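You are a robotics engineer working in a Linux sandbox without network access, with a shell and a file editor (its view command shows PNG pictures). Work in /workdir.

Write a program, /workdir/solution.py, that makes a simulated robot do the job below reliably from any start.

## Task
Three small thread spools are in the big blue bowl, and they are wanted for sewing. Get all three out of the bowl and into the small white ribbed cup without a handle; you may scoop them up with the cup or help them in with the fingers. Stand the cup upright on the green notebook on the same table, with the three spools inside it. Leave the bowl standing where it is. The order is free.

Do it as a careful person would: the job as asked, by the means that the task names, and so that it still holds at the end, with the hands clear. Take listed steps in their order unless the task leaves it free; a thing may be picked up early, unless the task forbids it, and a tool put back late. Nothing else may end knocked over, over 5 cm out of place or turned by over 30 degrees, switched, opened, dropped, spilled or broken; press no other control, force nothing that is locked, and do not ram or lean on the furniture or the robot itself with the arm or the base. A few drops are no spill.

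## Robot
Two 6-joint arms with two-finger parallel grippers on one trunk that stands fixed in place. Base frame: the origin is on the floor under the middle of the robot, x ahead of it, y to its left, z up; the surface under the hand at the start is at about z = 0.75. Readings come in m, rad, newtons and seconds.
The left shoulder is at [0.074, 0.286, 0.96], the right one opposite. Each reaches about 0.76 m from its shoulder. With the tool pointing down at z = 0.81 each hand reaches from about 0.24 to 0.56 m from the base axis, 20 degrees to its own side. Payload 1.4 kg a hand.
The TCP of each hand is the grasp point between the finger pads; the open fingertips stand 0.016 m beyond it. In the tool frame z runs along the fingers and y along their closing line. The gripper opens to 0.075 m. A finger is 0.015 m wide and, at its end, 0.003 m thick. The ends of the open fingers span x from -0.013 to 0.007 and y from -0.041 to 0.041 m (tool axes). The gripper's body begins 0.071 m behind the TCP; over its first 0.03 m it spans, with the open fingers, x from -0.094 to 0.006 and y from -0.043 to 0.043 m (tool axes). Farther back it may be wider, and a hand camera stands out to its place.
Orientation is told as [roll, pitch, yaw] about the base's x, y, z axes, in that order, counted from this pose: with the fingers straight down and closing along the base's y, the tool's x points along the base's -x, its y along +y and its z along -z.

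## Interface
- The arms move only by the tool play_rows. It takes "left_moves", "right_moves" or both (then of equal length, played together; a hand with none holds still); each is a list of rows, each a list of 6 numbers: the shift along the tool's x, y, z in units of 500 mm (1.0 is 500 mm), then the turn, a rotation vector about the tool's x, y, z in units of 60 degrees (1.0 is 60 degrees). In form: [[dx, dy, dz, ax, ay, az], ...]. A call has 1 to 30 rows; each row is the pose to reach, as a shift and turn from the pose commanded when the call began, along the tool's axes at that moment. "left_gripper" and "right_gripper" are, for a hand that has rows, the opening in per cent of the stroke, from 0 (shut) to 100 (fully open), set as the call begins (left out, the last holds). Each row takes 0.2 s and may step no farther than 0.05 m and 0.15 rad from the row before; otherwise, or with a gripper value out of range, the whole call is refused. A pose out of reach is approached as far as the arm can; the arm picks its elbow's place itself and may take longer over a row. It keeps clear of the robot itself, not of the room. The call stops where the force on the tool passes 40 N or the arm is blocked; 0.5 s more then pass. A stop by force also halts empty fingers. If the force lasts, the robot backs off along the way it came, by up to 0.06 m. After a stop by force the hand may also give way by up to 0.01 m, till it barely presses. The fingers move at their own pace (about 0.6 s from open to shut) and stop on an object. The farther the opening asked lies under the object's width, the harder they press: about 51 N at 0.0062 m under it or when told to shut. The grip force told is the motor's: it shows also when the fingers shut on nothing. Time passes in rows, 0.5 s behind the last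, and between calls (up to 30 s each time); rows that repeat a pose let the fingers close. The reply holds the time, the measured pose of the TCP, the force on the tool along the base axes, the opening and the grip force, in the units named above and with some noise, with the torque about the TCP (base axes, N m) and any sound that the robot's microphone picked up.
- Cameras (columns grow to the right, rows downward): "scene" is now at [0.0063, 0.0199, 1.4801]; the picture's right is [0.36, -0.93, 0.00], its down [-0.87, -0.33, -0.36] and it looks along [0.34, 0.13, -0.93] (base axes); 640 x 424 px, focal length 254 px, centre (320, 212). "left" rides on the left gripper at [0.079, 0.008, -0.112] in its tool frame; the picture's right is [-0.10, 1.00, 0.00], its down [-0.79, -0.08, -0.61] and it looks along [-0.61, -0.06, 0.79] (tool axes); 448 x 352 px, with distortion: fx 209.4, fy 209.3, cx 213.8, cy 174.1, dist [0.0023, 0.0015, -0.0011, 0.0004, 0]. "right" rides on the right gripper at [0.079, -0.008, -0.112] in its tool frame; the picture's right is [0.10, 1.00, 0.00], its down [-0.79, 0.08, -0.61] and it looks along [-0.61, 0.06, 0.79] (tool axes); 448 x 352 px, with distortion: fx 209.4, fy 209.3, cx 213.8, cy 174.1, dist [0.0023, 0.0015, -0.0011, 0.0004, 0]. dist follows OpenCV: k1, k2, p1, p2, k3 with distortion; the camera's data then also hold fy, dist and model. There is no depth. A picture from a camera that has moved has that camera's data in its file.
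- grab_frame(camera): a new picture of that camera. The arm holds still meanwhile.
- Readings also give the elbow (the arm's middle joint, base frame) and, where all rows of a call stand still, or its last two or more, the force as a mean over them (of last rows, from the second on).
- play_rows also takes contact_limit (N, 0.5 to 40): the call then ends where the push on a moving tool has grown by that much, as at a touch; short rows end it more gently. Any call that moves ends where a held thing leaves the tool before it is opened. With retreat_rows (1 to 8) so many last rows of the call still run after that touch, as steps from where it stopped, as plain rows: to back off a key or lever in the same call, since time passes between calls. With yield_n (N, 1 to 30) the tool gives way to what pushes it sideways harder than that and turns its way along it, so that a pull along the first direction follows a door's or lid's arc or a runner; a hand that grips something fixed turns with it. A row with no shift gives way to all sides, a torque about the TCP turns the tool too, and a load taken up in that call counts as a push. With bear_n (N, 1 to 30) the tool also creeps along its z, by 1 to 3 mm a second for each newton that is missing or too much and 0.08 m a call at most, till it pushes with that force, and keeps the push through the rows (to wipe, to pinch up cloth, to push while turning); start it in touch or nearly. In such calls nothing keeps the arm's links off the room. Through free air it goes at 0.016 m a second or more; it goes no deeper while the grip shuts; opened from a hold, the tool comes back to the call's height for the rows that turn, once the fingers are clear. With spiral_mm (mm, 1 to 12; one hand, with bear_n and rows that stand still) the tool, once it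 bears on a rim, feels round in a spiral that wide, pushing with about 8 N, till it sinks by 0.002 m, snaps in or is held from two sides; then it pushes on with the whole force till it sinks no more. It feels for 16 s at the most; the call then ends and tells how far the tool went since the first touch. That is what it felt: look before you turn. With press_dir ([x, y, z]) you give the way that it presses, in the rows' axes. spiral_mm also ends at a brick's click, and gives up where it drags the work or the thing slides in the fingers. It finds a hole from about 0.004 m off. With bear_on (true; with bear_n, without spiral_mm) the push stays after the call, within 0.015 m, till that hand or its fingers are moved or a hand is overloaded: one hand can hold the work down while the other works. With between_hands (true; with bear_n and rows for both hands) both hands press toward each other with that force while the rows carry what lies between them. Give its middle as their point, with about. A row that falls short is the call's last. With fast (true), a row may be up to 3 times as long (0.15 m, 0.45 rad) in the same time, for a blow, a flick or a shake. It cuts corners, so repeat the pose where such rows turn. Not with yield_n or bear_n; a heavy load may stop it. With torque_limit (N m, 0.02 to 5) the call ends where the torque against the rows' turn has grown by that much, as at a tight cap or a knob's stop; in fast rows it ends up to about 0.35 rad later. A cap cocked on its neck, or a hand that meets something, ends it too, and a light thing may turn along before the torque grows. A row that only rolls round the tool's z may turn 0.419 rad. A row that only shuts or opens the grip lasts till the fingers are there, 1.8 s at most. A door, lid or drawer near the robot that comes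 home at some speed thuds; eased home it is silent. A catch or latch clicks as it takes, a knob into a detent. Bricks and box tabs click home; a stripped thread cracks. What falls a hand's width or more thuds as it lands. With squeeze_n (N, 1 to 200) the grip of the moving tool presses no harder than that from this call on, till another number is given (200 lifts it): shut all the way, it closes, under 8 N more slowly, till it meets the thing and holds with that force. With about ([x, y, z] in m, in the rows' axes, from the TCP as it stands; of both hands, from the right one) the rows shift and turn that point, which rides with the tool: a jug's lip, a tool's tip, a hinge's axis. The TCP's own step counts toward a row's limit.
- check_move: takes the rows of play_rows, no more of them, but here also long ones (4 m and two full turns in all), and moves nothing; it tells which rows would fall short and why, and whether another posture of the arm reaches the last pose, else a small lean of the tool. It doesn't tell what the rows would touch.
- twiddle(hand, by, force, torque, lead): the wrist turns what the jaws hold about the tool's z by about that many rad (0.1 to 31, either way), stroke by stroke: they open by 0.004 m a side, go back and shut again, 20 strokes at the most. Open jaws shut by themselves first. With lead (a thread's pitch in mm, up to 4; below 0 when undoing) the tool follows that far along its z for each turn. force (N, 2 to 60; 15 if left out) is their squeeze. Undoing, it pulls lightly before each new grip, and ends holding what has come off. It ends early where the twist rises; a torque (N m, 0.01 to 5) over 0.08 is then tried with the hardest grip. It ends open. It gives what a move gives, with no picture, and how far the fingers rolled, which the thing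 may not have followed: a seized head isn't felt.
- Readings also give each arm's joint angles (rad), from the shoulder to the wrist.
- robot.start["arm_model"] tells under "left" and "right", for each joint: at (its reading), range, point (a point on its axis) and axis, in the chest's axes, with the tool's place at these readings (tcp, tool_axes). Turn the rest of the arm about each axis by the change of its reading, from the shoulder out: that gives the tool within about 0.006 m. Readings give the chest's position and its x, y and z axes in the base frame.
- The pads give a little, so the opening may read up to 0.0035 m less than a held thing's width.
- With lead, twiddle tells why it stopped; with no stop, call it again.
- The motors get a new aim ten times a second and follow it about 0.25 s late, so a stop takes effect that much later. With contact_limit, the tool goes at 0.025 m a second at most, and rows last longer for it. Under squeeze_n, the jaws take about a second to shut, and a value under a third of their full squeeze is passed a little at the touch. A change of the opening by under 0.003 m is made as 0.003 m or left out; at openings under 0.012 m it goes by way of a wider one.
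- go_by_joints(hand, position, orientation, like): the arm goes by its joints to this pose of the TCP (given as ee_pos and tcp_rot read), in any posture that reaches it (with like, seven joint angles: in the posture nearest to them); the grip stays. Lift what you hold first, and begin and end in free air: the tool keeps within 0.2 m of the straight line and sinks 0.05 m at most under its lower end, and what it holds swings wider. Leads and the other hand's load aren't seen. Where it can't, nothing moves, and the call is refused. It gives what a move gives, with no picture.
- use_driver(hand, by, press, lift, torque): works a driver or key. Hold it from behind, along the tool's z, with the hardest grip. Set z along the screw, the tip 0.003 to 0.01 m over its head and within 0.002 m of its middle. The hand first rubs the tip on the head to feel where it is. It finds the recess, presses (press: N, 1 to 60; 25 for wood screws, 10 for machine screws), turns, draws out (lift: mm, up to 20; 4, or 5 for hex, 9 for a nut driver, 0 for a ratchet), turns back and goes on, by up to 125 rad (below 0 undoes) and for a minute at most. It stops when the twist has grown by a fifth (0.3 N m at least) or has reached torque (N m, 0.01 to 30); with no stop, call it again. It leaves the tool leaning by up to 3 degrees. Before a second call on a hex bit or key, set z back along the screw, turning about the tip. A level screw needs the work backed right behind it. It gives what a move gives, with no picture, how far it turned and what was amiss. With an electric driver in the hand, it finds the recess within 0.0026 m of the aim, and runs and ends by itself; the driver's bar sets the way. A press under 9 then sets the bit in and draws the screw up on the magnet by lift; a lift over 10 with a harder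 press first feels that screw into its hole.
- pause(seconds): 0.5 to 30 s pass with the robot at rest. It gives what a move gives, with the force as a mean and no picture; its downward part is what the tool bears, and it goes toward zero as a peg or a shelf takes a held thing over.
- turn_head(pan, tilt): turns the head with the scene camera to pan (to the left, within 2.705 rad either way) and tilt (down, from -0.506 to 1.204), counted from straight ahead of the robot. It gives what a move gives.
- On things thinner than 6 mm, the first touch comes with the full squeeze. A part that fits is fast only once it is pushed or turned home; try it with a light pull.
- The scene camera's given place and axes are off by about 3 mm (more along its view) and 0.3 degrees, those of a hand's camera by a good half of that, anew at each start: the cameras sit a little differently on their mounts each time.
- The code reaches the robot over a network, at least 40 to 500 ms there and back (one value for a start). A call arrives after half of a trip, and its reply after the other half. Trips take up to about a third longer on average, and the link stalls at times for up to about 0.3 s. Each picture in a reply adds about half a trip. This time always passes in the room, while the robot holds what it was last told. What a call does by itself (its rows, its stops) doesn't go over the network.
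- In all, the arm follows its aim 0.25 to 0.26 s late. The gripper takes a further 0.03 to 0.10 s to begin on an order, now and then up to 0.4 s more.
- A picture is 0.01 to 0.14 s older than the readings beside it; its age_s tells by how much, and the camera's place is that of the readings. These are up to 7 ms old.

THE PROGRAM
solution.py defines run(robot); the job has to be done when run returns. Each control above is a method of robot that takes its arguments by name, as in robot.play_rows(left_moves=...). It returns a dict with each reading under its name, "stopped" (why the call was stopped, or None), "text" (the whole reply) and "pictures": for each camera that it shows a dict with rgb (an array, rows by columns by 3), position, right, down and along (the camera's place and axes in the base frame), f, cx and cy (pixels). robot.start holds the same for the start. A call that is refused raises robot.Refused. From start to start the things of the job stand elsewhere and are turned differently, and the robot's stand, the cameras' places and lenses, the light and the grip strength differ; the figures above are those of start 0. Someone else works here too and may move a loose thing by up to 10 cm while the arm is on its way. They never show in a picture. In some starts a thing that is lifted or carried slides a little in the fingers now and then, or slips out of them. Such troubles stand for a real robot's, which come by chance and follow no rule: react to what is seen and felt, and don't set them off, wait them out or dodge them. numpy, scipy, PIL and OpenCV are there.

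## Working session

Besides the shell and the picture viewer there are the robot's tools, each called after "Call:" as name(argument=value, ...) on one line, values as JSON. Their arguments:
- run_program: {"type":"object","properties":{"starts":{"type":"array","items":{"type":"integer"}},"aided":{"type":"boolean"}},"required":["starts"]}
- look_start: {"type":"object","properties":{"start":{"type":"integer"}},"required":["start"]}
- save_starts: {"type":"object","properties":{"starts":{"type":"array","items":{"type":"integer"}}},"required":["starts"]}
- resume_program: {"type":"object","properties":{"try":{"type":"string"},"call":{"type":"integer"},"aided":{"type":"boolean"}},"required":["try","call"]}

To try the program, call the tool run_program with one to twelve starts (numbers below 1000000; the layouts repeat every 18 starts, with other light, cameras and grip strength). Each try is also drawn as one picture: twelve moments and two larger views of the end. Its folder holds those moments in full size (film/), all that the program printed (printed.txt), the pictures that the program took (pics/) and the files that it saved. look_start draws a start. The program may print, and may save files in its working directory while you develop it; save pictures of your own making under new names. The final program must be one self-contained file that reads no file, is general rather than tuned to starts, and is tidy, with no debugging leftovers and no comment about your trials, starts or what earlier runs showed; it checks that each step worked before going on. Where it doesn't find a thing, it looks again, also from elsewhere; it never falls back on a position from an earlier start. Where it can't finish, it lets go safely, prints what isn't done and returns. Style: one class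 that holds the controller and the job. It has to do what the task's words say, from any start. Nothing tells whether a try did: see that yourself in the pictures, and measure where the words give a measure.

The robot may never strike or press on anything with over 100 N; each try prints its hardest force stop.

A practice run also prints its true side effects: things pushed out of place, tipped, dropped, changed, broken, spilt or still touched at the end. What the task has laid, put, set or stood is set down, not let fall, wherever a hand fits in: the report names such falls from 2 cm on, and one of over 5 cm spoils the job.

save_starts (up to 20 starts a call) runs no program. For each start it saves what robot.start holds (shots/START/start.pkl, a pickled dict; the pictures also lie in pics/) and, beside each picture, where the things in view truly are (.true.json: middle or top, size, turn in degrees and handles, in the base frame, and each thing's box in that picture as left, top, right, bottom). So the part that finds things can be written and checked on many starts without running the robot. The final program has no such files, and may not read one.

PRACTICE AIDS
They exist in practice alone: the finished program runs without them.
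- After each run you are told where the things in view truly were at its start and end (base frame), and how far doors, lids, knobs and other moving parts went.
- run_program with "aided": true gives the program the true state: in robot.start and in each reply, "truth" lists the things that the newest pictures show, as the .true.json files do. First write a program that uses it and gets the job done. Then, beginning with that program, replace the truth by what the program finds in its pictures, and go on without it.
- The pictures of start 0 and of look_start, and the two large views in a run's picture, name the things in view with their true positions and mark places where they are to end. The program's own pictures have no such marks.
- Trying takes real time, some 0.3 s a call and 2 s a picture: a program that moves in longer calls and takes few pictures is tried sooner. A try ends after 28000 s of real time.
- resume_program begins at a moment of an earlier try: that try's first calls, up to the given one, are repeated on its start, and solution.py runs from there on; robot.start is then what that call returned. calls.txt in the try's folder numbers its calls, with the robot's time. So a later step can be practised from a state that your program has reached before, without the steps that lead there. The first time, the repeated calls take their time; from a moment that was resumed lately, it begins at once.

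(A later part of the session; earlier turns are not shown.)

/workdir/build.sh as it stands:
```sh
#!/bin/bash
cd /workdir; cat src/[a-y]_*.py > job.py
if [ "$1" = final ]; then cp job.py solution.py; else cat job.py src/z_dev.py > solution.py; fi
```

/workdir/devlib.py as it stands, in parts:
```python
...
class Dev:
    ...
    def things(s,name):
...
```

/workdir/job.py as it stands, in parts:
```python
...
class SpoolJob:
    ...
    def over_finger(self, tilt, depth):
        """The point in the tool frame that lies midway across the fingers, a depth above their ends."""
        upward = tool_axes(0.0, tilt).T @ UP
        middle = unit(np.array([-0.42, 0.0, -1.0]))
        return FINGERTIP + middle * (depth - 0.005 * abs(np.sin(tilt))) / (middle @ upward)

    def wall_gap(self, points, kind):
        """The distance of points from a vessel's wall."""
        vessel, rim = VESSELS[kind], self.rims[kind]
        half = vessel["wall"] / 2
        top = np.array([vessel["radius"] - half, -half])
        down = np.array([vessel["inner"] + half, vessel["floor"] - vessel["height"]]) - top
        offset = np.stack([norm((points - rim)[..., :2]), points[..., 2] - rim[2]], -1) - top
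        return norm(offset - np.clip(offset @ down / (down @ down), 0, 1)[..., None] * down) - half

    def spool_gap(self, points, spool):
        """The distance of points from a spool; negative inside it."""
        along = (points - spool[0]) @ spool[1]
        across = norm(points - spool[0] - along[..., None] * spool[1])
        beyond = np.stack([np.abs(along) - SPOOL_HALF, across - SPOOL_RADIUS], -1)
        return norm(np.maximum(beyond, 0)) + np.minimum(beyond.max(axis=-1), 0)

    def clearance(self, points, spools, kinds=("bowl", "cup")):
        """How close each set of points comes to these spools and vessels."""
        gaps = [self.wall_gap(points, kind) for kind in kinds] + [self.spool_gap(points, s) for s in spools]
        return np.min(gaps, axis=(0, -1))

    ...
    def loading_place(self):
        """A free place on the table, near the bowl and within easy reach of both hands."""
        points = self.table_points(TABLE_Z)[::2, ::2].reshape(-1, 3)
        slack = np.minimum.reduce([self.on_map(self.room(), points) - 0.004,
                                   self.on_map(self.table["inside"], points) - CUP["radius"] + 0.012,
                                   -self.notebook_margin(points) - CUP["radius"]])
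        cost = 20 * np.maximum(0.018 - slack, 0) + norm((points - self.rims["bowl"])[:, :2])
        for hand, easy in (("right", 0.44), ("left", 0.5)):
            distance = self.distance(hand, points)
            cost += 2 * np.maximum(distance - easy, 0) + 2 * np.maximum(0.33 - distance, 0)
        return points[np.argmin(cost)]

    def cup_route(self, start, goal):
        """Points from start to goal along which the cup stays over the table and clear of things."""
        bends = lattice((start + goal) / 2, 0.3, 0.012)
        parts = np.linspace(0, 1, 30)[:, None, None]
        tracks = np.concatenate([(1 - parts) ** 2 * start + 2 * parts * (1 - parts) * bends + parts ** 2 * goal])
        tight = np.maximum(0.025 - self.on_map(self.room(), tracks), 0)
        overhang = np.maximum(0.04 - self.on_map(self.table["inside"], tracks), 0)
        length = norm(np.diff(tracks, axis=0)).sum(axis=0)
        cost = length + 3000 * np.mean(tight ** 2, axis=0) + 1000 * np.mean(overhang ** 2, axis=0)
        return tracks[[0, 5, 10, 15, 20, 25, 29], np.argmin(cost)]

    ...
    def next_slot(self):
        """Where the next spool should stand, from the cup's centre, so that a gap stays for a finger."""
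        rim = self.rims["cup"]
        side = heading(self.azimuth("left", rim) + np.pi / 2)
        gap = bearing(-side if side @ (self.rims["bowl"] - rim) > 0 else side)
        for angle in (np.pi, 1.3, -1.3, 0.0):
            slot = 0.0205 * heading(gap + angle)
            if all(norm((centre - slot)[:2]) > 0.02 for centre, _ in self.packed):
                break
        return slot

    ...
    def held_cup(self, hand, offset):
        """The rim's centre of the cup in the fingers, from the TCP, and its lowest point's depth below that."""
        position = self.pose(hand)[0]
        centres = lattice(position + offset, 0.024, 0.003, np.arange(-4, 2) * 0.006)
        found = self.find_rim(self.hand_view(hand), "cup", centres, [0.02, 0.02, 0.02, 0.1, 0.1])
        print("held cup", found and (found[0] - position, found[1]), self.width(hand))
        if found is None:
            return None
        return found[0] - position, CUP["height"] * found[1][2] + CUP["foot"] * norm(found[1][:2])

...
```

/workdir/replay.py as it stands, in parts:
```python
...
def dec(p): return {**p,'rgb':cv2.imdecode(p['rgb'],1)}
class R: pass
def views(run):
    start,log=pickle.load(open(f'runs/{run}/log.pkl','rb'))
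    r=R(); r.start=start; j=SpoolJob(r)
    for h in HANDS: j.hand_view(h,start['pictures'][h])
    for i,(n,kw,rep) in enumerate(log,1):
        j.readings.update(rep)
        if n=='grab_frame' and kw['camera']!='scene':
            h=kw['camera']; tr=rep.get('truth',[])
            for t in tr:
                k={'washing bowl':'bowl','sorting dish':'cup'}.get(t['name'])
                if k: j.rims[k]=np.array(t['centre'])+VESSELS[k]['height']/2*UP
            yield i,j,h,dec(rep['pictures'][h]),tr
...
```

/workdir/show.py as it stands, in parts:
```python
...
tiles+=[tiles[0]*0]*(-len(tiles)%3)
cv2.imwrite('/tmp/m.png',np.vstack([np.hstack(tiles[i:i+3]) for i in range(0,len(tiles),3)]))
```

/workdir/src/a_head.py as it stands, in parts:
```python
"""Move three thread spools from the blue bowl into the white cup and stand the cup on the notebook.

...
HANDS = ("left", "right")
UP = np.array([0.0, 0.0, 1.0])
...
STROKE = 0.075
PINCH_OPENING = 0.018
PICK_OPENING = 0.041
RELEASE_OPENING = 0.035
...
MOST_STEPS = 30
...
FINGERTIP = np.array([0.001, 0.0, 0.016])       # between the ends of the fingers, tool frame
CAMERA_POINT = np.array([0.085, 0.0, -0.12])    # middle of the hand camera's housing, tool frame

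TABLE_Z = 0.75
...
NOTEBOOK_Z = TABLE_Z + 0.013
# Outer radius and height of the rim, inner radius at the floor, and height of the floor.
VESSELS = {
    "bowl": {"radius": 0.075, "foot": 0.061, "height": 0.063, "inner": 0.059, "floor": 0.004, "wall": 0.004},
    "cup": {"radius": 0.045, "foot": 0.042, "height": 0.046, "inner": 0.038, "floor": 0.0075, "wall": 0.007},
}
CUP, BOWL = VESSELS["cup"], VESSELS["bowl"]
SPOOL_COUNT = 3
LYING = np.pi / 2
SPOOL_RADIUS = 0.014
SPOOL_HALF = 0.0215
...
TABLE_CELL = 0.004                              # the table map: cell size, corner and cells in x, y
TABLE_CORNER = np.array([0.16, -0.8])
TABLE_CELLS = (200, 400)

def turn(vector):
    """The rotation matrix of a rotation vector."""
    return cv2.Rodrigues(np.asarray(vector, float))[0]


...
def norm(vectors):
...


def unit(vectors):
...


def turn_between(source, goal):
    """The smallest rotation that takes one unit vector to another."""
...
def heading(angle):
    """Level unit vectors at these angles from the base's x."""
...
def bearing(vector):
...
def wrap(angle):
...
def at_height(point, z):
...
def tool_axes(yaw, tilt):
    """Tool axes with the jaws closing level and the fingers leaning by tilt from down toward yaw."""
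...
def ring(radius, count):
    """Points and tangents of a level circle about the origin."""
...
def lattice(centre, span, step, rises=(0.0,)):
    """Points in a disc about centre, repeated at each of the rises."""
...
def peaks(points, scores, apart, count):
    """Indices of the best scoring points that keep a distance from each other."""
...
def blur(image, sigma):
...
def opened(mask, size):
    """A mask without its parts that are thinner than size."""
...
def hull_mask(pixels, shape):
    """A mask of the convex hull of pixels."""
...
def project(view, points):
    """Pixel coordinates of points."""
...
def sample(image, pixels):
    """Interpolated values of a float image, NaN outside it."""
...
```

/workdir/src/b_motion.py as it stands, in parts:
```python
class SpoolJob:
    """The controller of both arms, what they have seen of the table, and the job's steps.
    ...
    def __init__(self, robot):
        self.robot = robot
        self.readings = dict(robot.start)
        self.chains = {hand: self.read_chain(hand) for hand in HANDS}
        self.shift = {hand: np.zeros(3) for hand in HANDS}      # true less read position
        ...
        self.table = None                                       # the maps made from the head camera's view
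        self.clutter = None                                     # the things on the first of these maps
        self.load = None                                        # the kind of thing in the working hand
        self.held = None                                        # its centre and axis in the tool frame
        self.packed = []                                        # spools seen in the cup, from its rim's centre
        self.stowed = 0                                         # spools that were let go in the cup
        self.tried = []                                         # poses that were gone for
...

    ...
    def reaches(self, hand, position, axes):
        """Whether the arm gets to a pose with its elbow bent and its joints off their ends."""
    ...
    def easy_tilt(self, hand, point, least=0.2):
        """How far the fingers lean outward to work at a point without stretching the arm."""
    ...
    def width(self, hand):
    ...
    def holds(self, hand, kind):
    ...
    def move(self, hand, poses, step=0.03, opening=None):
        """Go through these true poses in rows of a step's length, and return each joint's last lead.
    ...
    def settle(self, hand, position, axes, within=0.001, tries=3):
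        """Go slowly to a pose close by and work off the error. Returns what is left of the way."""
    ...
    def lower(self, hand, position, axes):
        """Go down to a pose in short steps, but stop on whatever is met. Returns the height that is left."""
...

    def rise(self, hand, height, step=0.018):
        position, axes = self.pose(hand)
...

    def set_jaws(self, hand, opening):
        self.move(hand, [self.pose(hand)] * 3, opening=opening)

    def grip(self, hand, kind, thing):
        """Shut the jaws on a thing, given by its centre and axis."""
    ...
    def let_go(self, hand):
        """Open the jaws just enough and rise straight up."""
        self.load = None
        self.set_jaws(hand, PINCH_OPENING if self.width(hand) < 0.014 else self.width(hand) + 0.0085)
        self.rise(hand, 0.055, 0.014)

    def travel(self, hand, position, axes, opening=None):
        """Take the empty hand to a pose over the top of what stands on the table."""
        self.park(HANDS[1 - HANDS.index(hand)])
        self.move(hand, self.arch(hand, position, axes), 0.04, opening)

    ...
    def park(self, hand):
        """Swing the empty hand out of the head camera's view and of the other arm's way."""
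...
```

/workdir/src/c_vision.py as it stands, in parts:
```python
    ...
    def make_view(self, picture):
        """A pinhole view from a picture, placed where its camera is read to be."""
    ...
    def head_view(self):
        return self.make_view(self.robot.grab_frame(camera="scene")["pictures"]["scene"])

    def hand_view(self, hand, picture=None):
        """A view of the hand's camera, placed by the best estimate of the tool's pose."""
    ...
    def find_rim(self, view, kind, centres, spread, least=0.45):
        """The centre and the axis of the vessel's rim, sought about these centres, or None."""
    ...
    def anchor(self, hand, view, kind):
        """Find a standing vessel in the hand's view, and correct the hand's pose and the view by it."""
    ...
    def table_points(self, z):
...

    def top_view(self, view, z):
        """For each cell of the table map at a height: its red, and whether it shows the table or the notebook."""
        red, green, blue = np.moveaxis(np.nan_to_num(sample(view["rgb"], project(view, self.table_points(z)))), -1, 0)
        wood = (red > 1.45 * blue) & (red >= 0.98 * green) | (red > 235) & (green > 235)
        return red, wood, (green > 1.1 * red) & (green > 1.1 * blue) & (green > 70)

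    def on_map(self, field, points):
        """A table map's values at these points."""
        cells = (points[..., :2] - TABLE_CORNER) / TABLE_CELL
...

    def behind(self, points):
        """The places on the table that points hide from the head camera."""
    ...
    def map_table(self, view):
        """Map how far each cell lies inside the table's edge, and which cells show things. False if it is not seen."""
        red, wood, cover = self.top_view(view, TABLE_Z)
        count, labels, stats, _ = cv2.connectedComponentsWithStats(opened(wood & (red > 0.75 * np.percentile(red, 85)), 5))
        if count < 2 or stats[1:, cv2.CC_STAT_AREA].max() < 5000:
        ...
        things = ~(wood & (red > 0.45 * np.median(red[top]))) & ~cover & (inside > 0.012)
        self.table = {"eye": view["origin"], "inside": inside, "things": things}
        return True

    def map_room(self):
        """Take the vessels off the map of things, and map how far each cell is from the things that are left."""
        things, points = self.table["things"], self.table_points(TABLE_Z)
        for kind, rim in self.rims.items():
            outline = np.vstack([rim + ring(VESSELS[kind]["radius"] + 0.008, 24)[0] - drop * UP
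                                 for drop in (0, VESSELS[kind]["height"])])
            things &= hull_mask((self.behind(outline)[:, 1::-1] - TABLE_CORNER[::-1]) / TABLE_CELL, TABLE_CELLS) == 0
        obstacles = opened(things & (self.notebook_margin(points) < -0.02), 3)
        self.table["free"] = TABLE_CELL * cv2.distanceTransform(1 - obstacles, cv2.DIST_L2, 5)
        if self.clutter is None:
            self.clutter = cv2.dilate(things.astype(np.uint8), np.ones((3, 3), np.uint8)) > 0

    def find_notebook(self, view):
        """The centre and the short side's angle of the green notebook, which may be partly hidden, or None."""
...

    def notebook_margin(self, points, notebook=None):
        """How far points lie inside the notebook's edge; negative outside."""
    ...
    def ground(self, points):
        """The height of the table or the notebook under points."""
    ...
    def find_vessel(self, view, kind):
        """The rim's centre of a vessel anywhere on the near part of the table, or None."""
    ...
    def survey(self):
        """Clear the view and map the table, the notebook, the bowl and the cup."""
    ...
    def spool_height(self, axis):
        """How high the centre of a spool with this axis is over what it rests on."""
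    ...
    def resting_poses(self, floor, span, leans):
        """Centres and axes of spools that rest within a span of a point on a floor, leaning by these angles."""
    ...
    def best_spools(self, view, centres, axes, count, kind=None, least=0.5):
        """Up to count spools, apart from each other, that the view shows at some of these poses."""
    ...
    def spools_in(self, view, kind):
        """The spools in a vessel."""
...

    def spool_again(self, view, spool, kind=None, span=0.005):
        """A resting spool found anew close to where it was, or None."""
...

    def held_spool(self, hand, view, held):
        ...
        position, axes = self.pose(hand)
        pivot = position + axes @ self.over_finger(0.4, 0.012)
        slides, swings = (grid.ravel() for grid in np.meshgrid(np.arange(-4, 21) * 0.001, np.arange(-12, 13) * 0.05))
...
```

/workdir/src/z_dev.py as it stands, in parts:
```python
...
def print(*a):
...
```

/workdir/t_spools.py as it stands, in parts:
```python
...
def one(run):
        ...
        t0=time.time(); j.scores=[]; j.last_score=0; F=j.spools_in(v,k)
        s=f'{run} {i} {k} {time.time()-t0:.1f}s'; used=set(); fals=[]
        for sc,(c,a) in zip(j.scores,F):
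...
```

```bash
cd /workdir && cat > src/d_job.py <<'EOF'
    # ------------------------------------------------------------------ planning

    def hand_points(self, opening):
        """Points on the fingers, the gripper's body and the camera's housing, in the tool frame."""
        points = [CAMERA_POINT + 0.02 * (2 * np.array(corner) - 1) for corner in np.ndindex(2, 2, 2)]
        points += itertools.product((-0.094, -0.044, 0.006), (-0.043, 0.0, 0.043), (-0.071,))
        for rise in (0, 0.005, 0.01, 0.015, 0.02, 0.025, 0.03, 0.037, 0.047, 0.06):
            thickness = np.interp(rise, (0, 0.021, 0.037, 0.06), (0.003, 0.007, 0.014, 0.028))
            for part in np.linspace(0, 1, 4):
                for y in (opening / 2, opening / 2 + 0.003 + (thickness - 0.003) * (1 - 0.6 * part)):
                    x = 0.006 - part * (0.01 + 0.9 * rise)
                    points += [(x, y, 0.016 - rise), (x, -y, 0.016 - rise)]
        return np.array(points)

    def over_finger(self, tilt, depth):
        """The point in the tool frame that lies midway across the fingers, a depth above their ends."""
        upward = tool_axes(0.0, tilt).T @ UP
        middle = unit(np.array([-0.42, 0.0, -1.0]))
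        return FINGERTIP + middle * (depth - 0.005 * abs(np.sin(tilt))) / (middle @ upward)

    def underside(self, axes):
        """The way from the TCP to the middle of where the held thing would stand, with the tool at these axes."""
        centre, axis = axes @ self.held[0], axes @ self.held[1]
        if self.load == "spool":
            return centre - self.spool_height(axis) * UP
        return centre - CUP["height"] * axis - CUP["foot"] * norm(axis[:2]) * UP

    def wall_gap(self, points, kind):
        """The distance of points from a vessel's wall."""
        vessel, rim = VESSELS[kind], self.rims[kind]
        half = vessel["wall"] / 2
        top = np.array([vessel["radius"] - half, -half])
        down = np.array([vessel["inner"] + half, vessel["floor"] - vessel["height"]]) - top
        offset = np.stack([norm((points - rim)[..., :2]), points[..., 2] - rim[2]], -1) - top
        return norm(offset - np.clip(offset @ down / (down @ down), 0, 1)[..., None] * down) - half

    def spool_gap(self, points, spool):
        """The distance of points from a spool; negative inside it."""
        along = (points - spool[0]) @ spool[1]
        across = norm(points - spool[0] - along[..., None] * spool[1])
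        beyond = np.stack([np.abs(along) - SPOOL_HALF, across - SPOOL_RADIUS], -1)
        return norm(np.maximum(beyond, 0)) + np.minimum(beyond.max(axis=-1), 0)

    def clearance(self, points, spools, kinds=("bowl", "cup")):
        """How close each set of points comes to these spools and vessels."""
        gaps = [self.wall_gap(points, kind) for kind in kinds] + [self.spool_gap(points, s) for s in spools]
        return np.min(gaps, axis=(0, -1))

    def clutter_cost(self, points):
        """A cost for points that may be near other things: both over them and in line with them from the head."""
        gaps = np.maximum(self.on_map(self.table["free"], points), self.on_map(self.table["free"], self.behind(points)))
        return 150 * max(0.02 - gaps.min(), 0)

    def cheapest(self, hand, options, lift):
        """Of (cost, pose, ...) options, the cheapest that can be reached, also when lifted.

        A pose costs more for each time that one like it was gone for already.
        """

        def cost(option):
            position, axes = option[1]
            return option[0] + 1.5 * sum(norm(position - p) < 0.012 and np.trace(axes.T @ a) > 2.85 for p, a in self.tried)

        for option in sorted(options, key=cost):
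            position, axes = option[1]
            if self.reaches(hand, position + lift * UP, axes) and self.reaches(hand, position, axes):
                self.tried.append(option[1])
                return option
        raise RuntimeError(f"the work is out of the {hand} hand's reach")

    def hand_for(self, *points):
        """The hand that reaches these points more easily; in doubt, the one that is at work."""
        return min(HANDS, key=lambda hand: max(self.distance(hand, p) for p in points) - 0.03 * (hand == self.hand))

    def room(self, points):
        """How far a cup at these points would be from the bowl and the other things."""
        from_bowl = norm((points - self.rims["bowl"])[..., :2]) - BOWL["radius"]
        return np.minimum(self.on_map(self.table["free"], points), from_bowl) - CUP["radius"]

    def awkwardness(self, points):
        """How unhandy these places are for filling the cup and for carrying it on."""
        cost = norm((points - self.rims["bowl"])[..., :2])
        for hand, easy in (("right", 0.44), ("left", 0.5)):
            distance = self.distance(hand, points)
            cost += 2 * np.maximum(distance - easy, 0) + 2 * np.maximum(0.33 - distance, 0)
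        return cost

    def loading_place(self):
        """A free place on the table, near the bowl and within easy reach of both hands."""
        points = self.table_points(TABLE_Z)[::2, ::2].reshape(-1, 3)
        slack = np.minimum.reduce([self.room(points) - 0.004,
                                   self.on_map(self.table["inside"], points) - CUP["radius"] + 0.012,
                                   -self.notebook_margin(points) - CUP["radius"]])
        return points[np.argmin(20 * np.maximum(0.018 - slack, 0) + self.awkwardness(points))]

    def cup_route(self, start, goal):
        """Points from start to goal along which the cup stays over the table and clear of things."""
        bends = lattice((start + goal) / 2, 0.3, 0.012)
        parts = np.linspace(0, 1, 31)[:, None, None]
        tracks = (1 - parts) ** 2 * start + 2 * parts * (1 - parts) * bends + parts ** 2 * goal
        tight = np.maximum(0.025 - self.room(tracks), 0)
        overhang = np.maximum(0.04 - self.on_map(self.table["inside"], tracks), 0)
        length = norm(np.diff(tracks, axis=0)).sum(axis=0)
        cost = length + 3000 * np.mean(tight ** 2, axis=0) + 1000 * np.mean(overhang ** 2, axis=0)
        return tracks[::5, np.argmin(cost)]

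    def spools(self, kind):
        """The spools that were last seen in a vessel."""
        return [(self.rims[kind] + centre, axis) for centre, axis in self.contents[kind]]

    def next_slot(self):
        """Where the next spool should stand, from the cup's centre, so that a gap stays for a finger."""
        rim = self.rims["cup"]
        side = heading(self.azimuth("left", rim) + np.pi / 2)
        gap = bearing(-side if side @ (self.rims["bowl"] - rim) > 0 else side)
        for angle in (np.pi, 1.3, -1.3, 0.0):
            slot = 0.0205 * heading(gap + angle)
            if all(norm((centre - slot)[:2]) > 0.02 for centre, _ in self.contents["cup"]):
                break
        return slot

    # ------------------------------------------------------------------ looking closely

    def look_at(self, hand, point, distance, roll=0.0):
        """The open hand's view of a point from a distance, from as nearly above as the arm reaches."""
        ahead = self.cameras[hand]["origin"] + distance * SIGHT
        for tilt in np.arange(-0.15, 0.9, 0.1):
            axes = tool_axes(self.azimuth(hand, point), tilt) @ turn(roll * UP)
            if self.reaches(hand, point - axes @ ahead, axes):
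                break
        self.travel(hand, point - axes @ ahead, axes, STROKE)
        return self.hand_view(hand)

    def inspect(self, kind, expected, hand=None):
        """Count the spools in a vessel, from other sides too while fewer are seen than expected."""
        rim, spools = self.rims[kind], []
        hand = hand or self.hand_for(rim)
        second = other_hand(hand) if self.distance(other_hand(hand), rim) < 0.58 else hand
        for eye, roll in ((hand, (0.0, 0.4, -0.4)[self.setbacks % 3]), (hand, 0.9), (second, -0.7)):
            view = self.look_at(eye, rim, VESSELS[kind]["look"], roll)
            self.anchor(eye, view, kind)
            spools = max(self.spools_in(view, kind), spools, key=len)
            if len(spools) >= expected:
                break
        self.contents[kind] = [(centre - rim, axis) for centre, axis in spools]
        print("inspect", kind, self.contents[kind])
        return len(spools)

    def find_stray(self):
        """A spool that has fallen on the table or the notebook, or None."""
        self.survey()
        count, labels = cv2.connectedComponents(opened(self.table["things"] & ~self.clutter, 2))
        patches = sorted((self.table_points(TABLE_Z)[labels == i] for i in range(1, count)), key=len, reverse=True)
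        places = [patch.mean(axis=0) for patch in patches if 8 < len(patch) < 300][:5]
        for kind, rim in self.rims.items():
            places.append(self.behind(rim + VESSELS[kind]["radius"] * heading(bearing(rim))))
        print("stray places", places)
        for place in places:
            hand = self.hand_for(place)
            if self.distance(hand, place) < 0.66:
                spool = self.spool_near(self.look_at(hand, place + 0.015 * UP, 0.24), place)
                if spool is not None:
                    return spool
        return None

    def home_in(self, hand, locate, *heights):
        """Come down on the pose that locate(view) gives, lining up over it at each of the heights.

        Returns how far above that pose the hand was held up.
        """
        for height, below in zip(heights, heights[1:] + (0.0,)):
            for tolerance in (0.0025, 0.0025, 0.0035, 0.0045):
                position, axes = locate(self.hand_view(hand))
                error = position + height * UP - self.pose(hand)[0]
                print("home", height, error, self.shift[hand], self.settle(hand, position + height * UP, axes))
                if norm(error[:2]) < tolerance and abs(error[2]) < 2 * tolerance:
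                    break
            else:
                raise RuntimeError(f"the {hand} hand could not be lined up")
            left = self.lower(hand, position + below * UP, axes)
            print("left", left, position + below * UP - self.pose(hand)[0])
            if left > 0.005:
                break
        return left + below

    # ------------------------------------------------------------------ moving the cup

    def pinch_options(self, hand, goal):
        """Poses in which to pinch the cup's wall, with their costs."""
        rim, points = self.rims["cup"], self.hand_points(PINCH_OPENING)
        least = max(self.easy_tilt(hand, rim, 0.35), self.easy_tilt(hand, goal, 0.35))
        for swing, tilt, side, depth in itertools.product(np.arange(-1.6, 1.61, 0.1), (least, least + 0.12), (1, -1),
                                                          (0.031, 0.027, 0.023, 0.015)):
            axes = tool_axes(self.azimuth(hand, rim) + swing, tilt)
            position = rim + side * 0.04 * axes[:, 1] - axes @ self.over_finger(tilt, depth)
            gap = self.clearance(position + points @ axes.T, self.spools("cup"), ("bowl",))
            cost = 400 * max(0.003 - gap, 0) + 30 * max(0.015 - gap, 0) + self.clutter_cost(position + points @ axes.T)
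            cost += 0.6 * abs(swing) + 2 * tilt + 5 * self.distance(hand, position) - 60 * depth
            yield cost, (position, axes), gap

    def take_cup(self, hand, goal):
        """Pinch the cup's wall so that the hand can take it to a goal."""
        self.inspect("cup", len(self.contents["cup"]), hand)
        cost, pose, gap = self.cheapest(hand, self.pinch_options(hand, goal), 0.06)
        print("pinch", pose[0] - self.rims["cup"], "gap", gap, cost)

        def locate(view):
            self.anchor(hand, view, "cup")
            return pose

        self.travel(hand, pose[0] + 0.06 * UP, pose[1], PINCH_OPENING)
        if self.home_in(hand, locate, 0.04) > 0.007:
            raise RuntimeError("a finger did not get into the cup")
        self.grip(hand, "cup", (self.rims["cup"], UP))

    def watch_cup(self, hand):
        """Measure anew how the cup hangs in the fingers, and return the view."""
        (position, axes), view = self.pose(hand), self.hand_view(hand)
        centres = lattice(position + axes @ self.held[0], 0.024, 0.003, np.arange(-6, 2) * 0.006)
        found = self.find_rim(view, "cup", centres, [0.02, 0.02, 0.02, 0.1, 0.1])
        print("held cup", found and (found[0] - position, found[1]), self.width(hand))
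        if found is not None:
            self.held = (found[0] - position) @ axes, found[1] @ axes
        return view

    def carry_cup(self, goal):
        """Take the cup, low over the table, to a place on it or on the notebook, and stand it there."""
        start = self.rims["cup"]
        hand = self.hand_for(start, goal)
        self.take_cup(hand, goal)
        route, first_axes = self.cup_route(start, goal), self.pose(hand)[1]
        height = self.ground(route).max() + 0.02

        def over(point, z=height):
            axes = turn((self.azimuth(hand, point) - self.azimuth(hand, start)) * UP) @ first_axes
            return at_height(point, z) - self.underside(axes), axes

        self.settle(hand, *over(start), 0.004, 2)
        for first in range(0, len(route) - 1, 2):
            self.watch_cup(hand)
            self.move(hand, [over(point) for point in route[first:first + 3]], 0.018)
        view = self.watch_cup(hand)
        if self.notebook_margin(goal) > 0:
            print("notebook", self.notebook, self.find_notebook(view))
            self.notebook = self.find_notebook(view) or self.notebook
            goal = self.notebook[0]
        self.settle(hand, *over(goal), 0.004, 2)
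        print("down", self.lower(hand, *over(goal, goal[2] - 0.004)))
        self.let_go(hand)
        self.survey()
        print("cup now", self.rims["cup"], "goal", goal)

    # ------------------------------------------------------------------ moving spools

    def pick_options(self, hand, spool, others):
        """Poses in which to take a spool near the end that is to be its top, with their costs."""
        (centre, axis), points = spool, self.hand_points(PICK_OPENING)
        azimuth, floor = self.azimuth(hand, centre), centre[2] - self.spool_height(axis)
        if abs(axis[2]) > 0.9:
            least = max(self.easy_tilt(hand, point, 0.3) for point in (centre, self.rims["cup"]))
            grips = [(UP, tilt, 0.0185, self.over_finger(tilt, 0.013), 3 * tilt) for tilt in least + np.arange(3) * 0.1]
        else:
            grips = [(top, tilt, 0.008, self.over_finger(0.0, 0.008), 4 + 4 * abs(tilt - np.clip(tilt, *PLACE_TILTS[0])))
                     for top in (axis, -axis) for tilt in np.outer((1, -1), np.arange(0.9, 1.6, 0.15)).ravel()]
        for (top, tilt, along, pad, cost), yaw in itertools.product(grips, np.arange(-3.2, 3.1, 0.2)):
            axes = turn_between(UP, top) @ tool_axes(azimuth + yaw, tilt)
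            swing = abs(wrap(bearing(axes[:, 1]) - np.pi / 2 - azimuth))
            if axes[2, 2] < -0.6 and swing < 1.85:
                position = centre + along * top - axes @ pad
                hand_there = position + points @ axes.T
                gap = min(self.clearance(hand_there, others), hand_there[:, 2].min() - floor + 0.003)
                cost += 300 * max(0.006 - gap, 0) + 0.5 * swing + self.clutter_cost(hand_there)
                yield cost, (position, axes), (centre, top), gap

    def pick_spool(self, hand, spools, kind):
        """Take the handiest of these spools, which are in the bowl or, with no kind of vessel, in the open."""
        options = [option + (index,) for index, spool in enumerate(spools)
                   for option in self.pick_options(hand, spool, spools[:index] + spools[index + 1:])]
        cost, (position, axes), spool, gap, index = self.cheapest(hand, options, 0.078)
        print("pick", spool, "gap", gap, cost)
        offset = position - spool[0]

        def locate(view):
            nonlocal spool
            if kind is not None:
                self.anchor(hand, view, kind)
            spool = self.spool_again(view, spool, kind)
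            return spool[0] + offset, axes

        self.travel(hand, position + 0.06 * UP, axes, PICK_OPENING)
        if self.home_in(hand, locate, 0.026 if spool[1][2] > 0.9 else 0.034) > 0.005:
            raise RuntimeError("the fingers did not get round the spool")
        self.grip(hand, "spool", spool)
        self.held = tuple(vector * [1, 0, 1] for vector in self.held)
        if kind is not None:
            del self.contents[kind][index]

    def best_slot(self, kind, axes):
        """The cost and the pose of standing the held spool in a vessel, with room round it and the fingers."""
        vessel, spools = VESSELS[kind], self.spools(kind)
        slots = lattice(np.zeros(3), vessel["inner"] - SPOOL_RADIUS, vessel["inner"] / 25)
        positions = self.rims[kind] + (vessel["floor"] - vessel["height"] - 0.001) * UP + slots - self.underside(axes)
        body = np.vstack([ring(SPOOL_RADIUS, 16)[0] + along * UP for along in (-0.02, 0, 0.02)])
        body = self.held[0] + body @ turn_between(UP, unit(self.held[1])).T
        gaps = np.minimum(self.clearance(positions[:, None] + body @ axes.T, spools, (kind,)),
                          self.clearance(positions[:, None] + self.hand_points(RELEASE_OPENING) @ axes.T, spools))
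        costs = 500 * np.maximum(vessel["spacing"] - gaps, 0) + 120 * norm(slots - self.next_slot() * (kind == "cup"))
        return costs.min(), (positions[np.argmin(costs)], axes), gaps[np.argmin(costs)]

    def place_options(self, hand, kind):
        """Poses in which to stand the held spool in a vessel, as upright as may be, with their costs."""
        azimuth, (position, axes) = self.azimuth(hand, self.rims[kind]), self.pose(hand)
        now = wrap(bearing(axes[:, 1]) - np.pi / 2 - self.azimuth(hand, position))
        upright = np.arctan2(-self.held[1][0], -self.held[1][2])
        for tilt in {np.clip(upright, *limits) for limits in PLACE_TILTS}:
            for swing in np.arange(max(now - 2.2, -1.6), min(now + 2.2, 1.61), 0.16):
                cost, pose, gap = self.best_slot(kind, tool_axes(azimuth + swing, tilt))
                yield cost + 0.2 * abs(swing) + 0.15 * abs(swing - now) + 8 * abs(tilt - upright), pose, gap

    def place_spool(self, hand, kind):
        """Lift the held spool over the rims and stand it in a vessel."""
        cost, (goal, axes), gap = self.cheapest(hand, self.place_options(hand, kind), 0.075)
        print("slot", goal + self.underside(axes) - self.rims[kind], "gap", gap, cost, "held", self.held)
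        height = self.rims["bowl"][2] + 0.018
        position, start_axes = self.pose(hand)
        self.move(hand, [(at_height(position, height - self.underside(start_axes)[2]), start_axes)], 0.018)
        self.move(hand, [(at_height(goal, height - self.underside(axes)[2]), axes)], 0.025)

        def locate(view):
            self.anchor(hand, view, kind)
            if (self.pose(hand)[0] + self.underside(axes))[2] > self.rims["cup"][2]:
                self.held = self.held_spool(hand, view)
            return self.best_slot(kind, axes)[1]

        if self.home_in(hand, locate, 0.053, 0.024) > 0.015:
            raise RuntimeError(f"the spool did not go into the {kind}")
        self.let_go(hand)

    # ------------------------------------------------------------------ the job

    def load_spool(self):
        """Put one more spool into the cup, or first bring the cup near. False if none is found outside it."""
        missing = SPOOL_COUNT - len(self.contents["cup"])
        if self.inspect("bowl", missing):
            kind, spools = "bowl", self.spools("bowl")
        else:
            kind, spools = None, [self.find_stray() if missing else None]
            if spools[0] is None:
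                return False
        hand, cup, place = self.hand_for(self.rims["bowl"] if kind else spools[0][0]), self.rims["cup"], self.loading_place()
        handy = norm((cup - place)[:2]) < 0.04 or self.awkwardness(cup) < self.awkwardness(place) + 0.08
        print("loading place", place, "cup", cup, handy)
        if handy or (kind is None and self.distance(hand, cup) < 0.5):
            self.pick_spool(hand, spools, kind)
            self.place_spool(hand, "cup")
            self.stowed = min(self.stowed + 1, SPOOL_COUNT)
        else:
            self.carry_cup(place)
        return True

    def is_delivered(self):
        return self.notebook_margin(self.rims["cup"]) > CUP["radius"] + 0.008

    def step(self):
        """See how the job stands and do the next thing. False if there is nothing left to do."""
        if min(self.inspect("cup", self.stowed), self.stowed) < SPOOL_COUNT and self.load_spool():
            return True
        self.survey()
        if self.is_delivered():
            return False
        cup, goal = self.rims["cup"], self.notebook[0]
        too_far = self.distance(self.hand_for(goal), cup) > 0.6
        self.carry_cup(self.loading_place() if too_far else goal)
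        return True

    def free_hand(self):
        """Set down what the hand holds, a spool back in the bowl if that can be done, and lift the hand clear."""
        hand = self.hand
        if self.load == "spool" and self.holds(hand, "spool"):
            with contextlib.suppress(RuntimeError):
                self.place_spool(hand, "bowl")
        if self.load and self.holds(hand, self.load):
            position, axes = self.pose(hand)
            foot = position + self.underside(axes)
            self.lower(hand, position - (foot[2] - self.ground(foot) + 0.003) * UP, axes)
        self.let_go(hand)
        self.shift[hand], self.lean[hand] = np.zeros(3), np.eye(3)

    def run(self):
        for hand in HANDS:
            self.hand_view(hand, self.robot.start["pictures"][hand])
        in_order, finished = False, False
        for _ in range(MOST_STEPS):
            try:
                if not in_order:
                    self.free_hand()
                    self.survey()
                    print("survey", self.rims, self.notebook)
                in_order, finished = True, not self.step()
            except (RuntimeError, self.robot.Refused) as setback:
                print(f"Setback: {setback}.")
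                in_order, self.setbacks = False, self.setbacks + 1
            if finished:
                break
        else:
            with contextlib.suppress(RuntimeError, self.robot.Refused):
                self.free_hand()
                self.park(self.hand)
        self.report(finished)

    def report(self, finished):
        seen = len(self.contents["cup"])
        if finished and seen == SPOOL_COUNT:
            print(f"Done: the cup stands on the notebook with all three spools in it. {self.setbacks}")
        else:
            where = "stands on" if finished else "was not seen standing on"
            print(f"Not done: {seen} of the three spools were seen in the cup, which {where} the notebook.")


def run(robot):
    SpoolJob(robot).run()
EOF
python - <<'EOF'
p='src/a_head.py'; s=open(p).read()
s=s.replace('''CAMERA_POINT =''','''PLACE_TILTS = ((-0.4, 0.75), (-0.1, 0.75), (0.3, 0.75))         # ranges to try for standing a spool down
SIGHT = np.array([-0.34, 0.0, 0.94])            # from the hand camera past the fingertips, tool frame
CAMERA_POINT =''')
s=s.replace('''# Outer radius and height of the rim, inner radius at the floor, and height of the floor.''','''# The radii of rim, foot and floor; the heights of rim and floor; the wall's thickness; the distance to
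# look from; and the room to leave round a spool.''')
s=s.replace('''"height": 0.063, "inner": 0.059, "floor": 0.004, "wall": 0.004}''','''"inner": 0.059, "height": 0.063, "floor": 0.004, "wall": 0.004,
             "look": 0.22, "spacing": 0.012}''').replace('''"height": 0.046, "inner": 0.038, "floor": 0.0075, "wall": 0.007}''','''"inner": 0.038, "height": 0.046, "floor": 0.0075, "wall": 0.007,
            "look": 0.195, "spacing": 0.0035}''')
s=s.replace('''def turn(vector):''','''def other_hand(hand):
    return HANDS[1 - HANDS.index(hand)]


def turn(vector):''')
open(p,'w').write(s)
p='src/b_motion.py'; s=open(p).read()
s=s.replace('''        self.load = None                                        # the kind of thing in the working hand
''','''        self.hand = "right"                                     # the hand at work; the other is parked
        self.load = None                                        # the kind of thing that it holds
''').replace('''        self.packed = []                                        # spools seen in the cup, from its rim's centre
''','''        self.contents = {"bowl": [], "cup": []}                 # the spools seen, from the rim's centre
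''')
s=s.replace('''        self.park(HANDS[1 - HANDS.index(hand)])
''','''        self.park(other_hand(hand))
        self.hand = hand
''')
s=s.replace('''        """Open the jaws just enough and rise straight up."""
        self.load = None
        self.set_jaws(hand, PINCH_OPENING if self.width(hand) < 0.014 else self.width(hand) + 0.0085)
        self.rise(hand, 0.055, 0.014)
''','''        """Open shut jaws just enough, and rise straight up out of whatever the fingers are in."""
        self.load = None
        if self.readings[f"{hand}_finger_force"] > 3:
            self.set_jaws(hand, PINCH_OPENING if self.width(hand) < 0.014 else self.width(hand) + 0.0085)
        position, axes = self.pose(hand)
        if position[2] < TABLE_Z + 0.1:
            self.move(hand, [(position + 0.055 * UP, axes)], 0.014)
''')
a=s.index('    def rise(self'); b=s.index('    def set_jaws')
s=s[:a]+s[b:]
open(p,'w').write(s)
p='src/c_vision.py'; s=open(p).read()
a=s.index('    def spool_again(self'); b=s.index('        pivot = position')
s=s[:a]+'''    def spool_near(self, view, place):
        """A spool in the open near a place, or None."""
        floors = [at_height(place, self.ground(place) + error) for error in (-0.008, 0.0, 0.008)]
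        centres, axes = map(np.vstack, zip(*(self.resting_poses(floor, 0.045, (0, LYING)) for floor in floors)))
        outside = np.all([norm((centres - rim)[:, :2]) > VESSELS[kind]["foot"] for kind, rim in self.rims.items()], axis=0)
        found = self.best_spools(view, centres[outside], axes[outside], 1)
        return found[0] if found else None

    def spool_again(self, view, spool, kind):
        """A resting spool found anew close to where it was; more widely if no vessel has fixed the view."""
        centres = lattice(spool[0], 0.008, 0.001) if kind else lattice(spool[0], 0.025, 0.0015, np.arange(-3, 4) * 0.003)
        found = self.best_spools(view, centres, np.tile(spool[1], (len(centres), 1)), 1, kind, 0.35)
        if not found:
            raise RuntimeError("the spool is not seen where it was")
        return found[0]

    def held_spool(self, hand, view):
        """The spool between the fingers in the tool frame, allowing that it has slid down or swung."""
        (position, axes), held = self.pose(hand), self.held
'''+s[b:]+'\n'
open(p,'w').write(s)
EOF
./build.sh && python -c "import job" && cat > t_survey.py <<'EOF'
import pickle,sys,numpy as np,cv2,time
from replay import *
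tiles=[]
for run in sys.argv[1:]:
    start,log=pickle.load(open(f'runs/{run}/log.pkl','rb')); r=R(); r.start=start; j=SpoolJob(r)
    for i,(n,kw,rep) in enumerate(log,1):
        if n!='grab_frame' or kw['camera']!='scene': continue
        tr={t['name']:np.array(t['centre']) for t in rep.get('truth',[])}
        t=time.time(); v=j.make_view(dec(rep['pictures']['scene'])); ok=j.map_table(v); j.notebook=j.find_notebook(v)
        for k in ('bowl','cup'): j.rims[k]=j.find_vessel(v,k)
        j.map_room(); pl=j.loading_place()
        if tr: print(run,i,(j.notebook[0]-tr['notebook'])[:2],round(j.notebook[1],2),(j.rims['bowl']-tr['washing bowl'])[:2],(j.rims['cup']-tr['sorting dish'])[:2],pl,round(time.time()-t,1))
        im=np.nan_to_num(sample(v['rgb'],project(v,j.table_points(TABLE_Z))))[...,::-1].astype(np.uint8).copy()
        P=j.table_points(TABLE_Z)
        im[(j.table['inside']>0)&(j.table['inside']<0.005)]=(0,255,0); im[np.abs(j.room(P))<0.002]=(255,0,0); im[np.abs(j.notebook_margin(P))<0.002]=(255,0,255)
        im[opened(j.table['things']&~j.clutter,2)>0]=(255,255,0)
        for a,b in ((j.rims['cup'],pl),(pl,j.notebook[0])):
            for p in j.cup_route(a,b): cv2.circle(im,tuple(np.round((p[:2]-TABLE_CORNER)/TABLE_CELL).astype(int)[::-1].tolist()),2,(0,0,255),-1)
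        im=cv2.resize(im[::-1,::-1][:,20:-20],None,fx=1.4,fy=1.4); cv2.putText(im,f'{run} {i}',(3,14),0,.5,(255,255,255),1); tiles.append(im)
tiles+=[tiles[0]*0]*(-len(tiles)%3)
cv2.imwrite('/tmp/m.png',np.vstack([np.hstack(tiles[i:i+3]) for i in range(0,len(tiles),3)]))
EOF
python t_survey.py 005_start{0,1,2,3,4,5}
```

```text
Traceback (most recent call last):
  File "/workdir/t_survey.py", line 12, in <module>
    if tr: print(run,i,(j.notebook[0]-tr['notebook'])[:2],round(j.notebook[1],2),(j.rims['bowl']-tr['washing bowl'])[:2],(j.rims['cup']-tr['sorting dish'])[:2],pl,round(time.time()-t,1))
                                                                                                 ~~^^^^^^^^^^^^^^^^
KeyError: 'washing bowl'
```

```bash
cd /workdir && sed -i "s/tr={t\['name'\]:np.array(t\['centre'\]) for t in rep.get('truth',\[\])}/tr={t['name']:np.array(t['centre']) for t in start.get('truth',[])+[t for q in log[:i] for t in q[2].get('truth',[])]}/" t_survey.py && python t_survey.py 005_start{0,1,2,3,4,5}
```

```text
005_start0 4 [-0.003  0.004] 1.36 [-0.0003  0.0003] [0.0003 0.    ] [ 0.36  -0.024  0.75 ] 1.1
005_start0 125 [-0.003  0.002] 1.36 [-0.0005  0.0001] [0.0017 0.001 ] [ 0.36 -0.08  0.75] 1.0
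005_start1 4 [0.003 0.   ] 0.68 [0.0089 0.0034] [0.0107 0.0015] [ 0.416 -0.048  0.75 ] 1.1
005_start1 125 [0.003 0.   ] 0.68 [0.0088 0.0033] [0.0063 0.0037] [ 0.416 -0.048  0.75 ] 0.9
005_start2 4 [-0.004  0.006] 2.84 [0.0004 0.0057] [-0.0002  0.0056] [ 0.408 -0.048  0.75 ] 0.9
005_start3 4 [-0.01  -0.002] 1.2 [-0.0107  0.0047] [-0.0109  0.0073] [ 0.352 -0.032  0.75 ] 1.0
005_start3 126 [-0.01  -0.002] 1.2 [-0.0106  0.0047] [-0.007   0.0022] [ 0.352 -0.032  0.75 ] 1.0
005_start4 4 [ 0.0037 -0.0033] 2.2 [ 0.0051 -0.0026] [ 0.0056 -0.0029] [ 0.336 -0.024  0.75 ] 1.3
005_start4 115 [ 0.0037 -0.0033] 2.2 [ 0.0052 -0.0027] [ 0.0066 -0.0039] [ 0.336 -0.024  0.75 ] 1.1
005_start5 4 [ 0.    -0.001] 0.6 [ 0.0007 -0.0027] [ 0.0002 -0.0052] [ 0.36  -0.072  0.75 ] 1.0
005_start5 125 [ 0.    -0.001] 0.6 [ 0.0007 -0.0026] [-0.0004 -0.0014] [ 0.36  -0.072  0.75 ] 1.0
```

View /tmp/m.png

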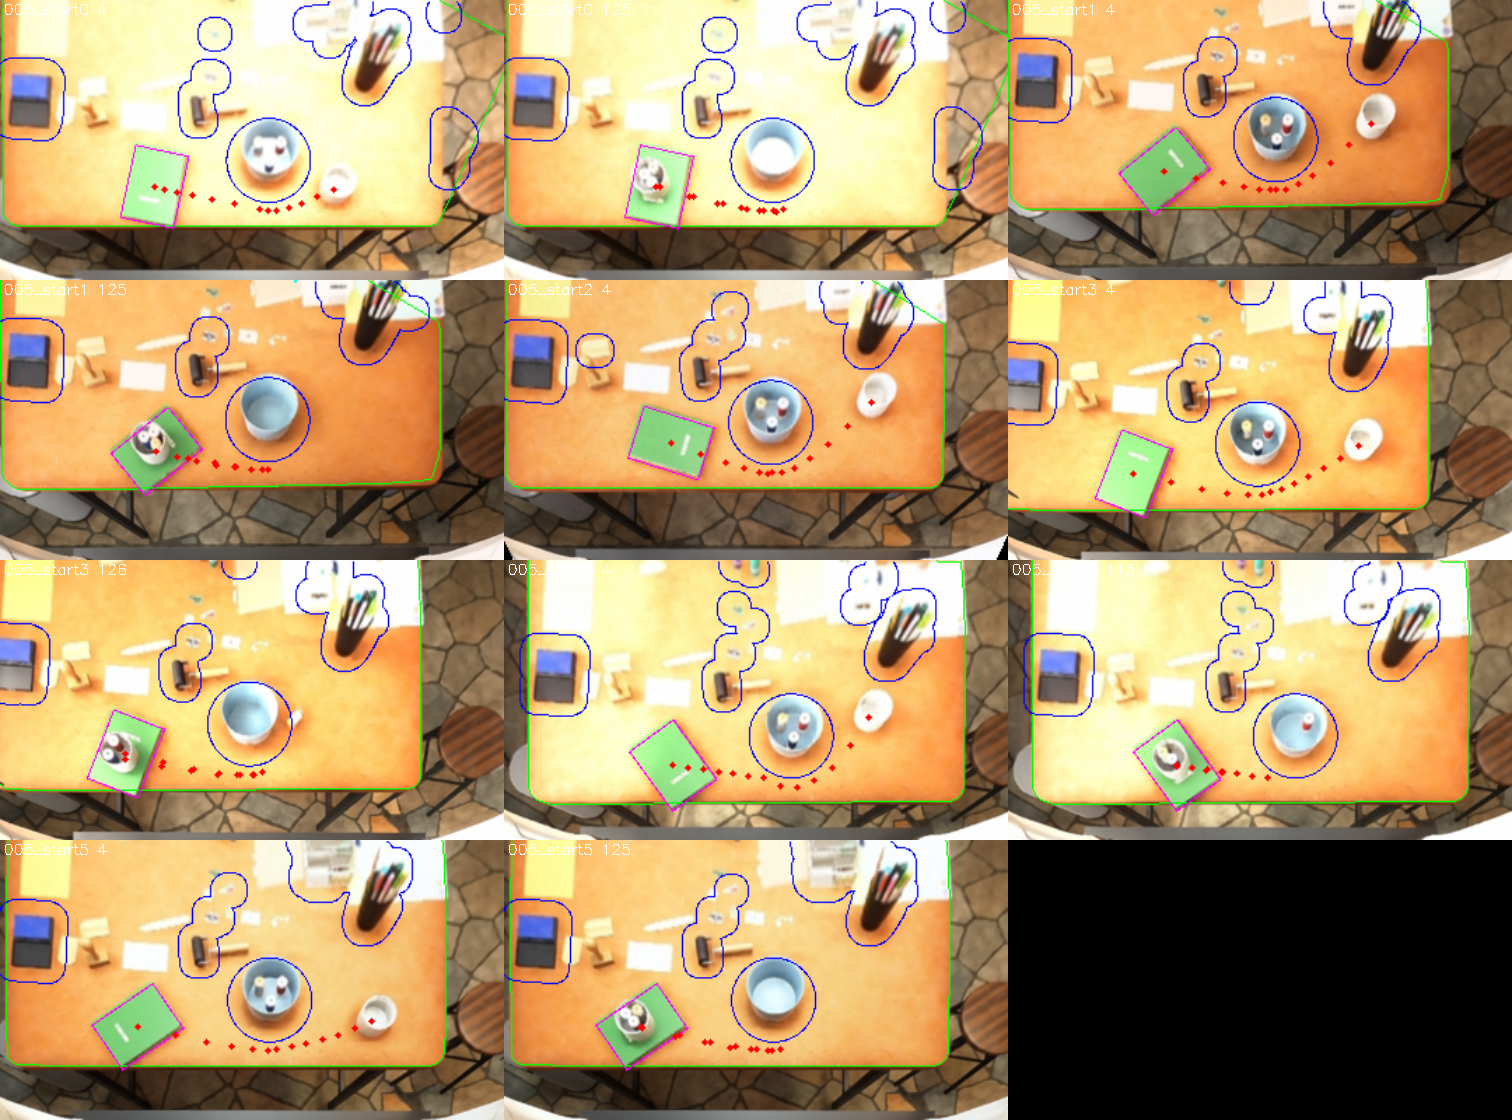

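```bash
cd /workdir && python - <<'EOF'
p='src/c_vision.py'; s=open(p).read()
a=s.index('    def top_view(self'); b=s.index('    def on_map(self')
s=s[:a]+'''    def top_view(self, view, z):
        """For each cell of the table map at a height: its colour, and whether it shows the table or the notebook."""
        colours = np.nan_to_num(sample(view["rgb"], project(view, self.table_points(z))))
        red, green, blue = np.moveaxis(colours, -1, 0)
        wood = (red > 1.45 * blue) & (red >= 0.98 * green) | (red > 235) & (green > 235)
        return colours, wood, (green > 1.1 * red) & (green > 1.1 * blue) & (green > 70)

'''+s[b:]
s=s.replace('''        red, wood, cover = self.top_view(view, TABLE_Z)
''','''        colours, wood, cover = self.top_view(view, TABLE_Z)
        red = colours[..., 0]
''').replace('''"inside": inside, "things": things}''','''"colours": colours, "inside": inside, "things": things}''')
a=s.index('    def map_room(self'); b=s.index('    def find_notebook(self')
s=s[:a]+'''    def map_room(self):
        """Map the cells that the vessels hide, and how far each cell is from the other things."""
        vessels = np.zeros(TABLE_CELLS, bool)
        for kind, rim in self.rims.items():
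            outline = np.vstack([rim + ring(VESSELS[kind]["radius"] + 0.006, 24)[0] - drop * UP
                                 for drop in (0, VESSELS[kind]["height"])])
            vessels |= hull_mask((self.behind(outline)[:, 1::-1] - TABLE_CORNER[::-1]) / TABLE_CELL, TABLE_CELLS) > 0
        things = self.table["things"] & ~vessels & (self.notebook_margin(self.table_points(TABLE_Z)) < -0.02)
        self.table.update(vessels=vessels, free=TABLE_CELL * cv2.distanceTransform(1 - opened(things, 3), cv2.DIST_L2, 5))
        self.first_table = self.first_table or self.table

'''+s[b:]
open(p,'w').write(s)
p='src/b_motion.py'; s=open(p).read()
s=s.replace('''        self.clutter = None                                     # the things on the first of these maps
''','''        self.first_table = None
''')
open(p,'w').write(s)
p='src/d_job.py'; s=open(p).read()
a=s.index('        count, labels = cv2.connectedComponents(opened(self.table["things"]'); b=s.index('        for place in places:')
s=s[:a]+'''        now, first = self.table, self.first_table
        change = norm(now["colours"] - first["colours"]) * ~(now["vessels"] | first["vessels"]) * (now["inside"] > 0)
        change = (blur(change, 2.5) - blur(change, 10.0)).ravel()
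        points = self.table_points(TABLE_Z).reshape(-1, 3)
        places = [points[i] for i in peaks(points, change, 0.05, 5) if change[i] > 6]
        print("stray places", places, [change[i] for i in peaks(points, change, 0.05, 5)])
        places += [self.behind(rim + VESSELS[kind]["radius"] * heading(bearing(rim))) for kind, rim in self.rims.items()]
'''+s[b:]
open(p,'w').write(s)
s=open('t_survey.py').read()
s=s.replace("        im[opened(j.table['things']&~j.clutter,2)>0]=(255,255,0)\n","""        now, first = j.table, j.first_table
        change = norm(now["colours"] - first["colours"]) * ~(now["vessels"] | first["vessels"]) * (now["inside"] > 0)
        change = (blur(change, 2.5) - blur(change, 10.0)).ravel(); PP=P.reshape(-1,3)
        if now is not first: print('   ',[(PP[k,:2].round(3).tolist(),round(float(change[k]),1)) for k in peaks(PP,change,0.05,4)])
""")
open('t_survey.py','w').write(s)
EOF
./build.sh; python t_survey.py 005_start{0,1,3,4,5} | grep '\[(\['
```

```text
    [([0.36, -0.26], 41.3), ([0.364, -0.208], 34.3), ([0.384, 0.252], 32.4), ([0.38, 0.316], 31.9)]
    [([0.48, 0.208], 44.0), ([0.576, -0.376], 41.4), ([0.528, 0.224], 28.9), ([0.616, -0.408], 28.7)]
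    [([0.508, -0.128], 109.8), ([0.372, 0.744], 104.0), ([0.4, 0.3], 57.6), ([0.352, 0.316], 48.3)]
    [([0.472, -0.38], 42.1), ([0.392, 0.176], 34.9), ([0.512, -0.412], 27.2), ([0.34, 0.184], 23.3)]
    [([0.392, -0.38], 40.1), ([0.38, 0.368], 35.9), ([0.388, -0.312], 31.2), ([0.364, 0.32], 27.4)]
```

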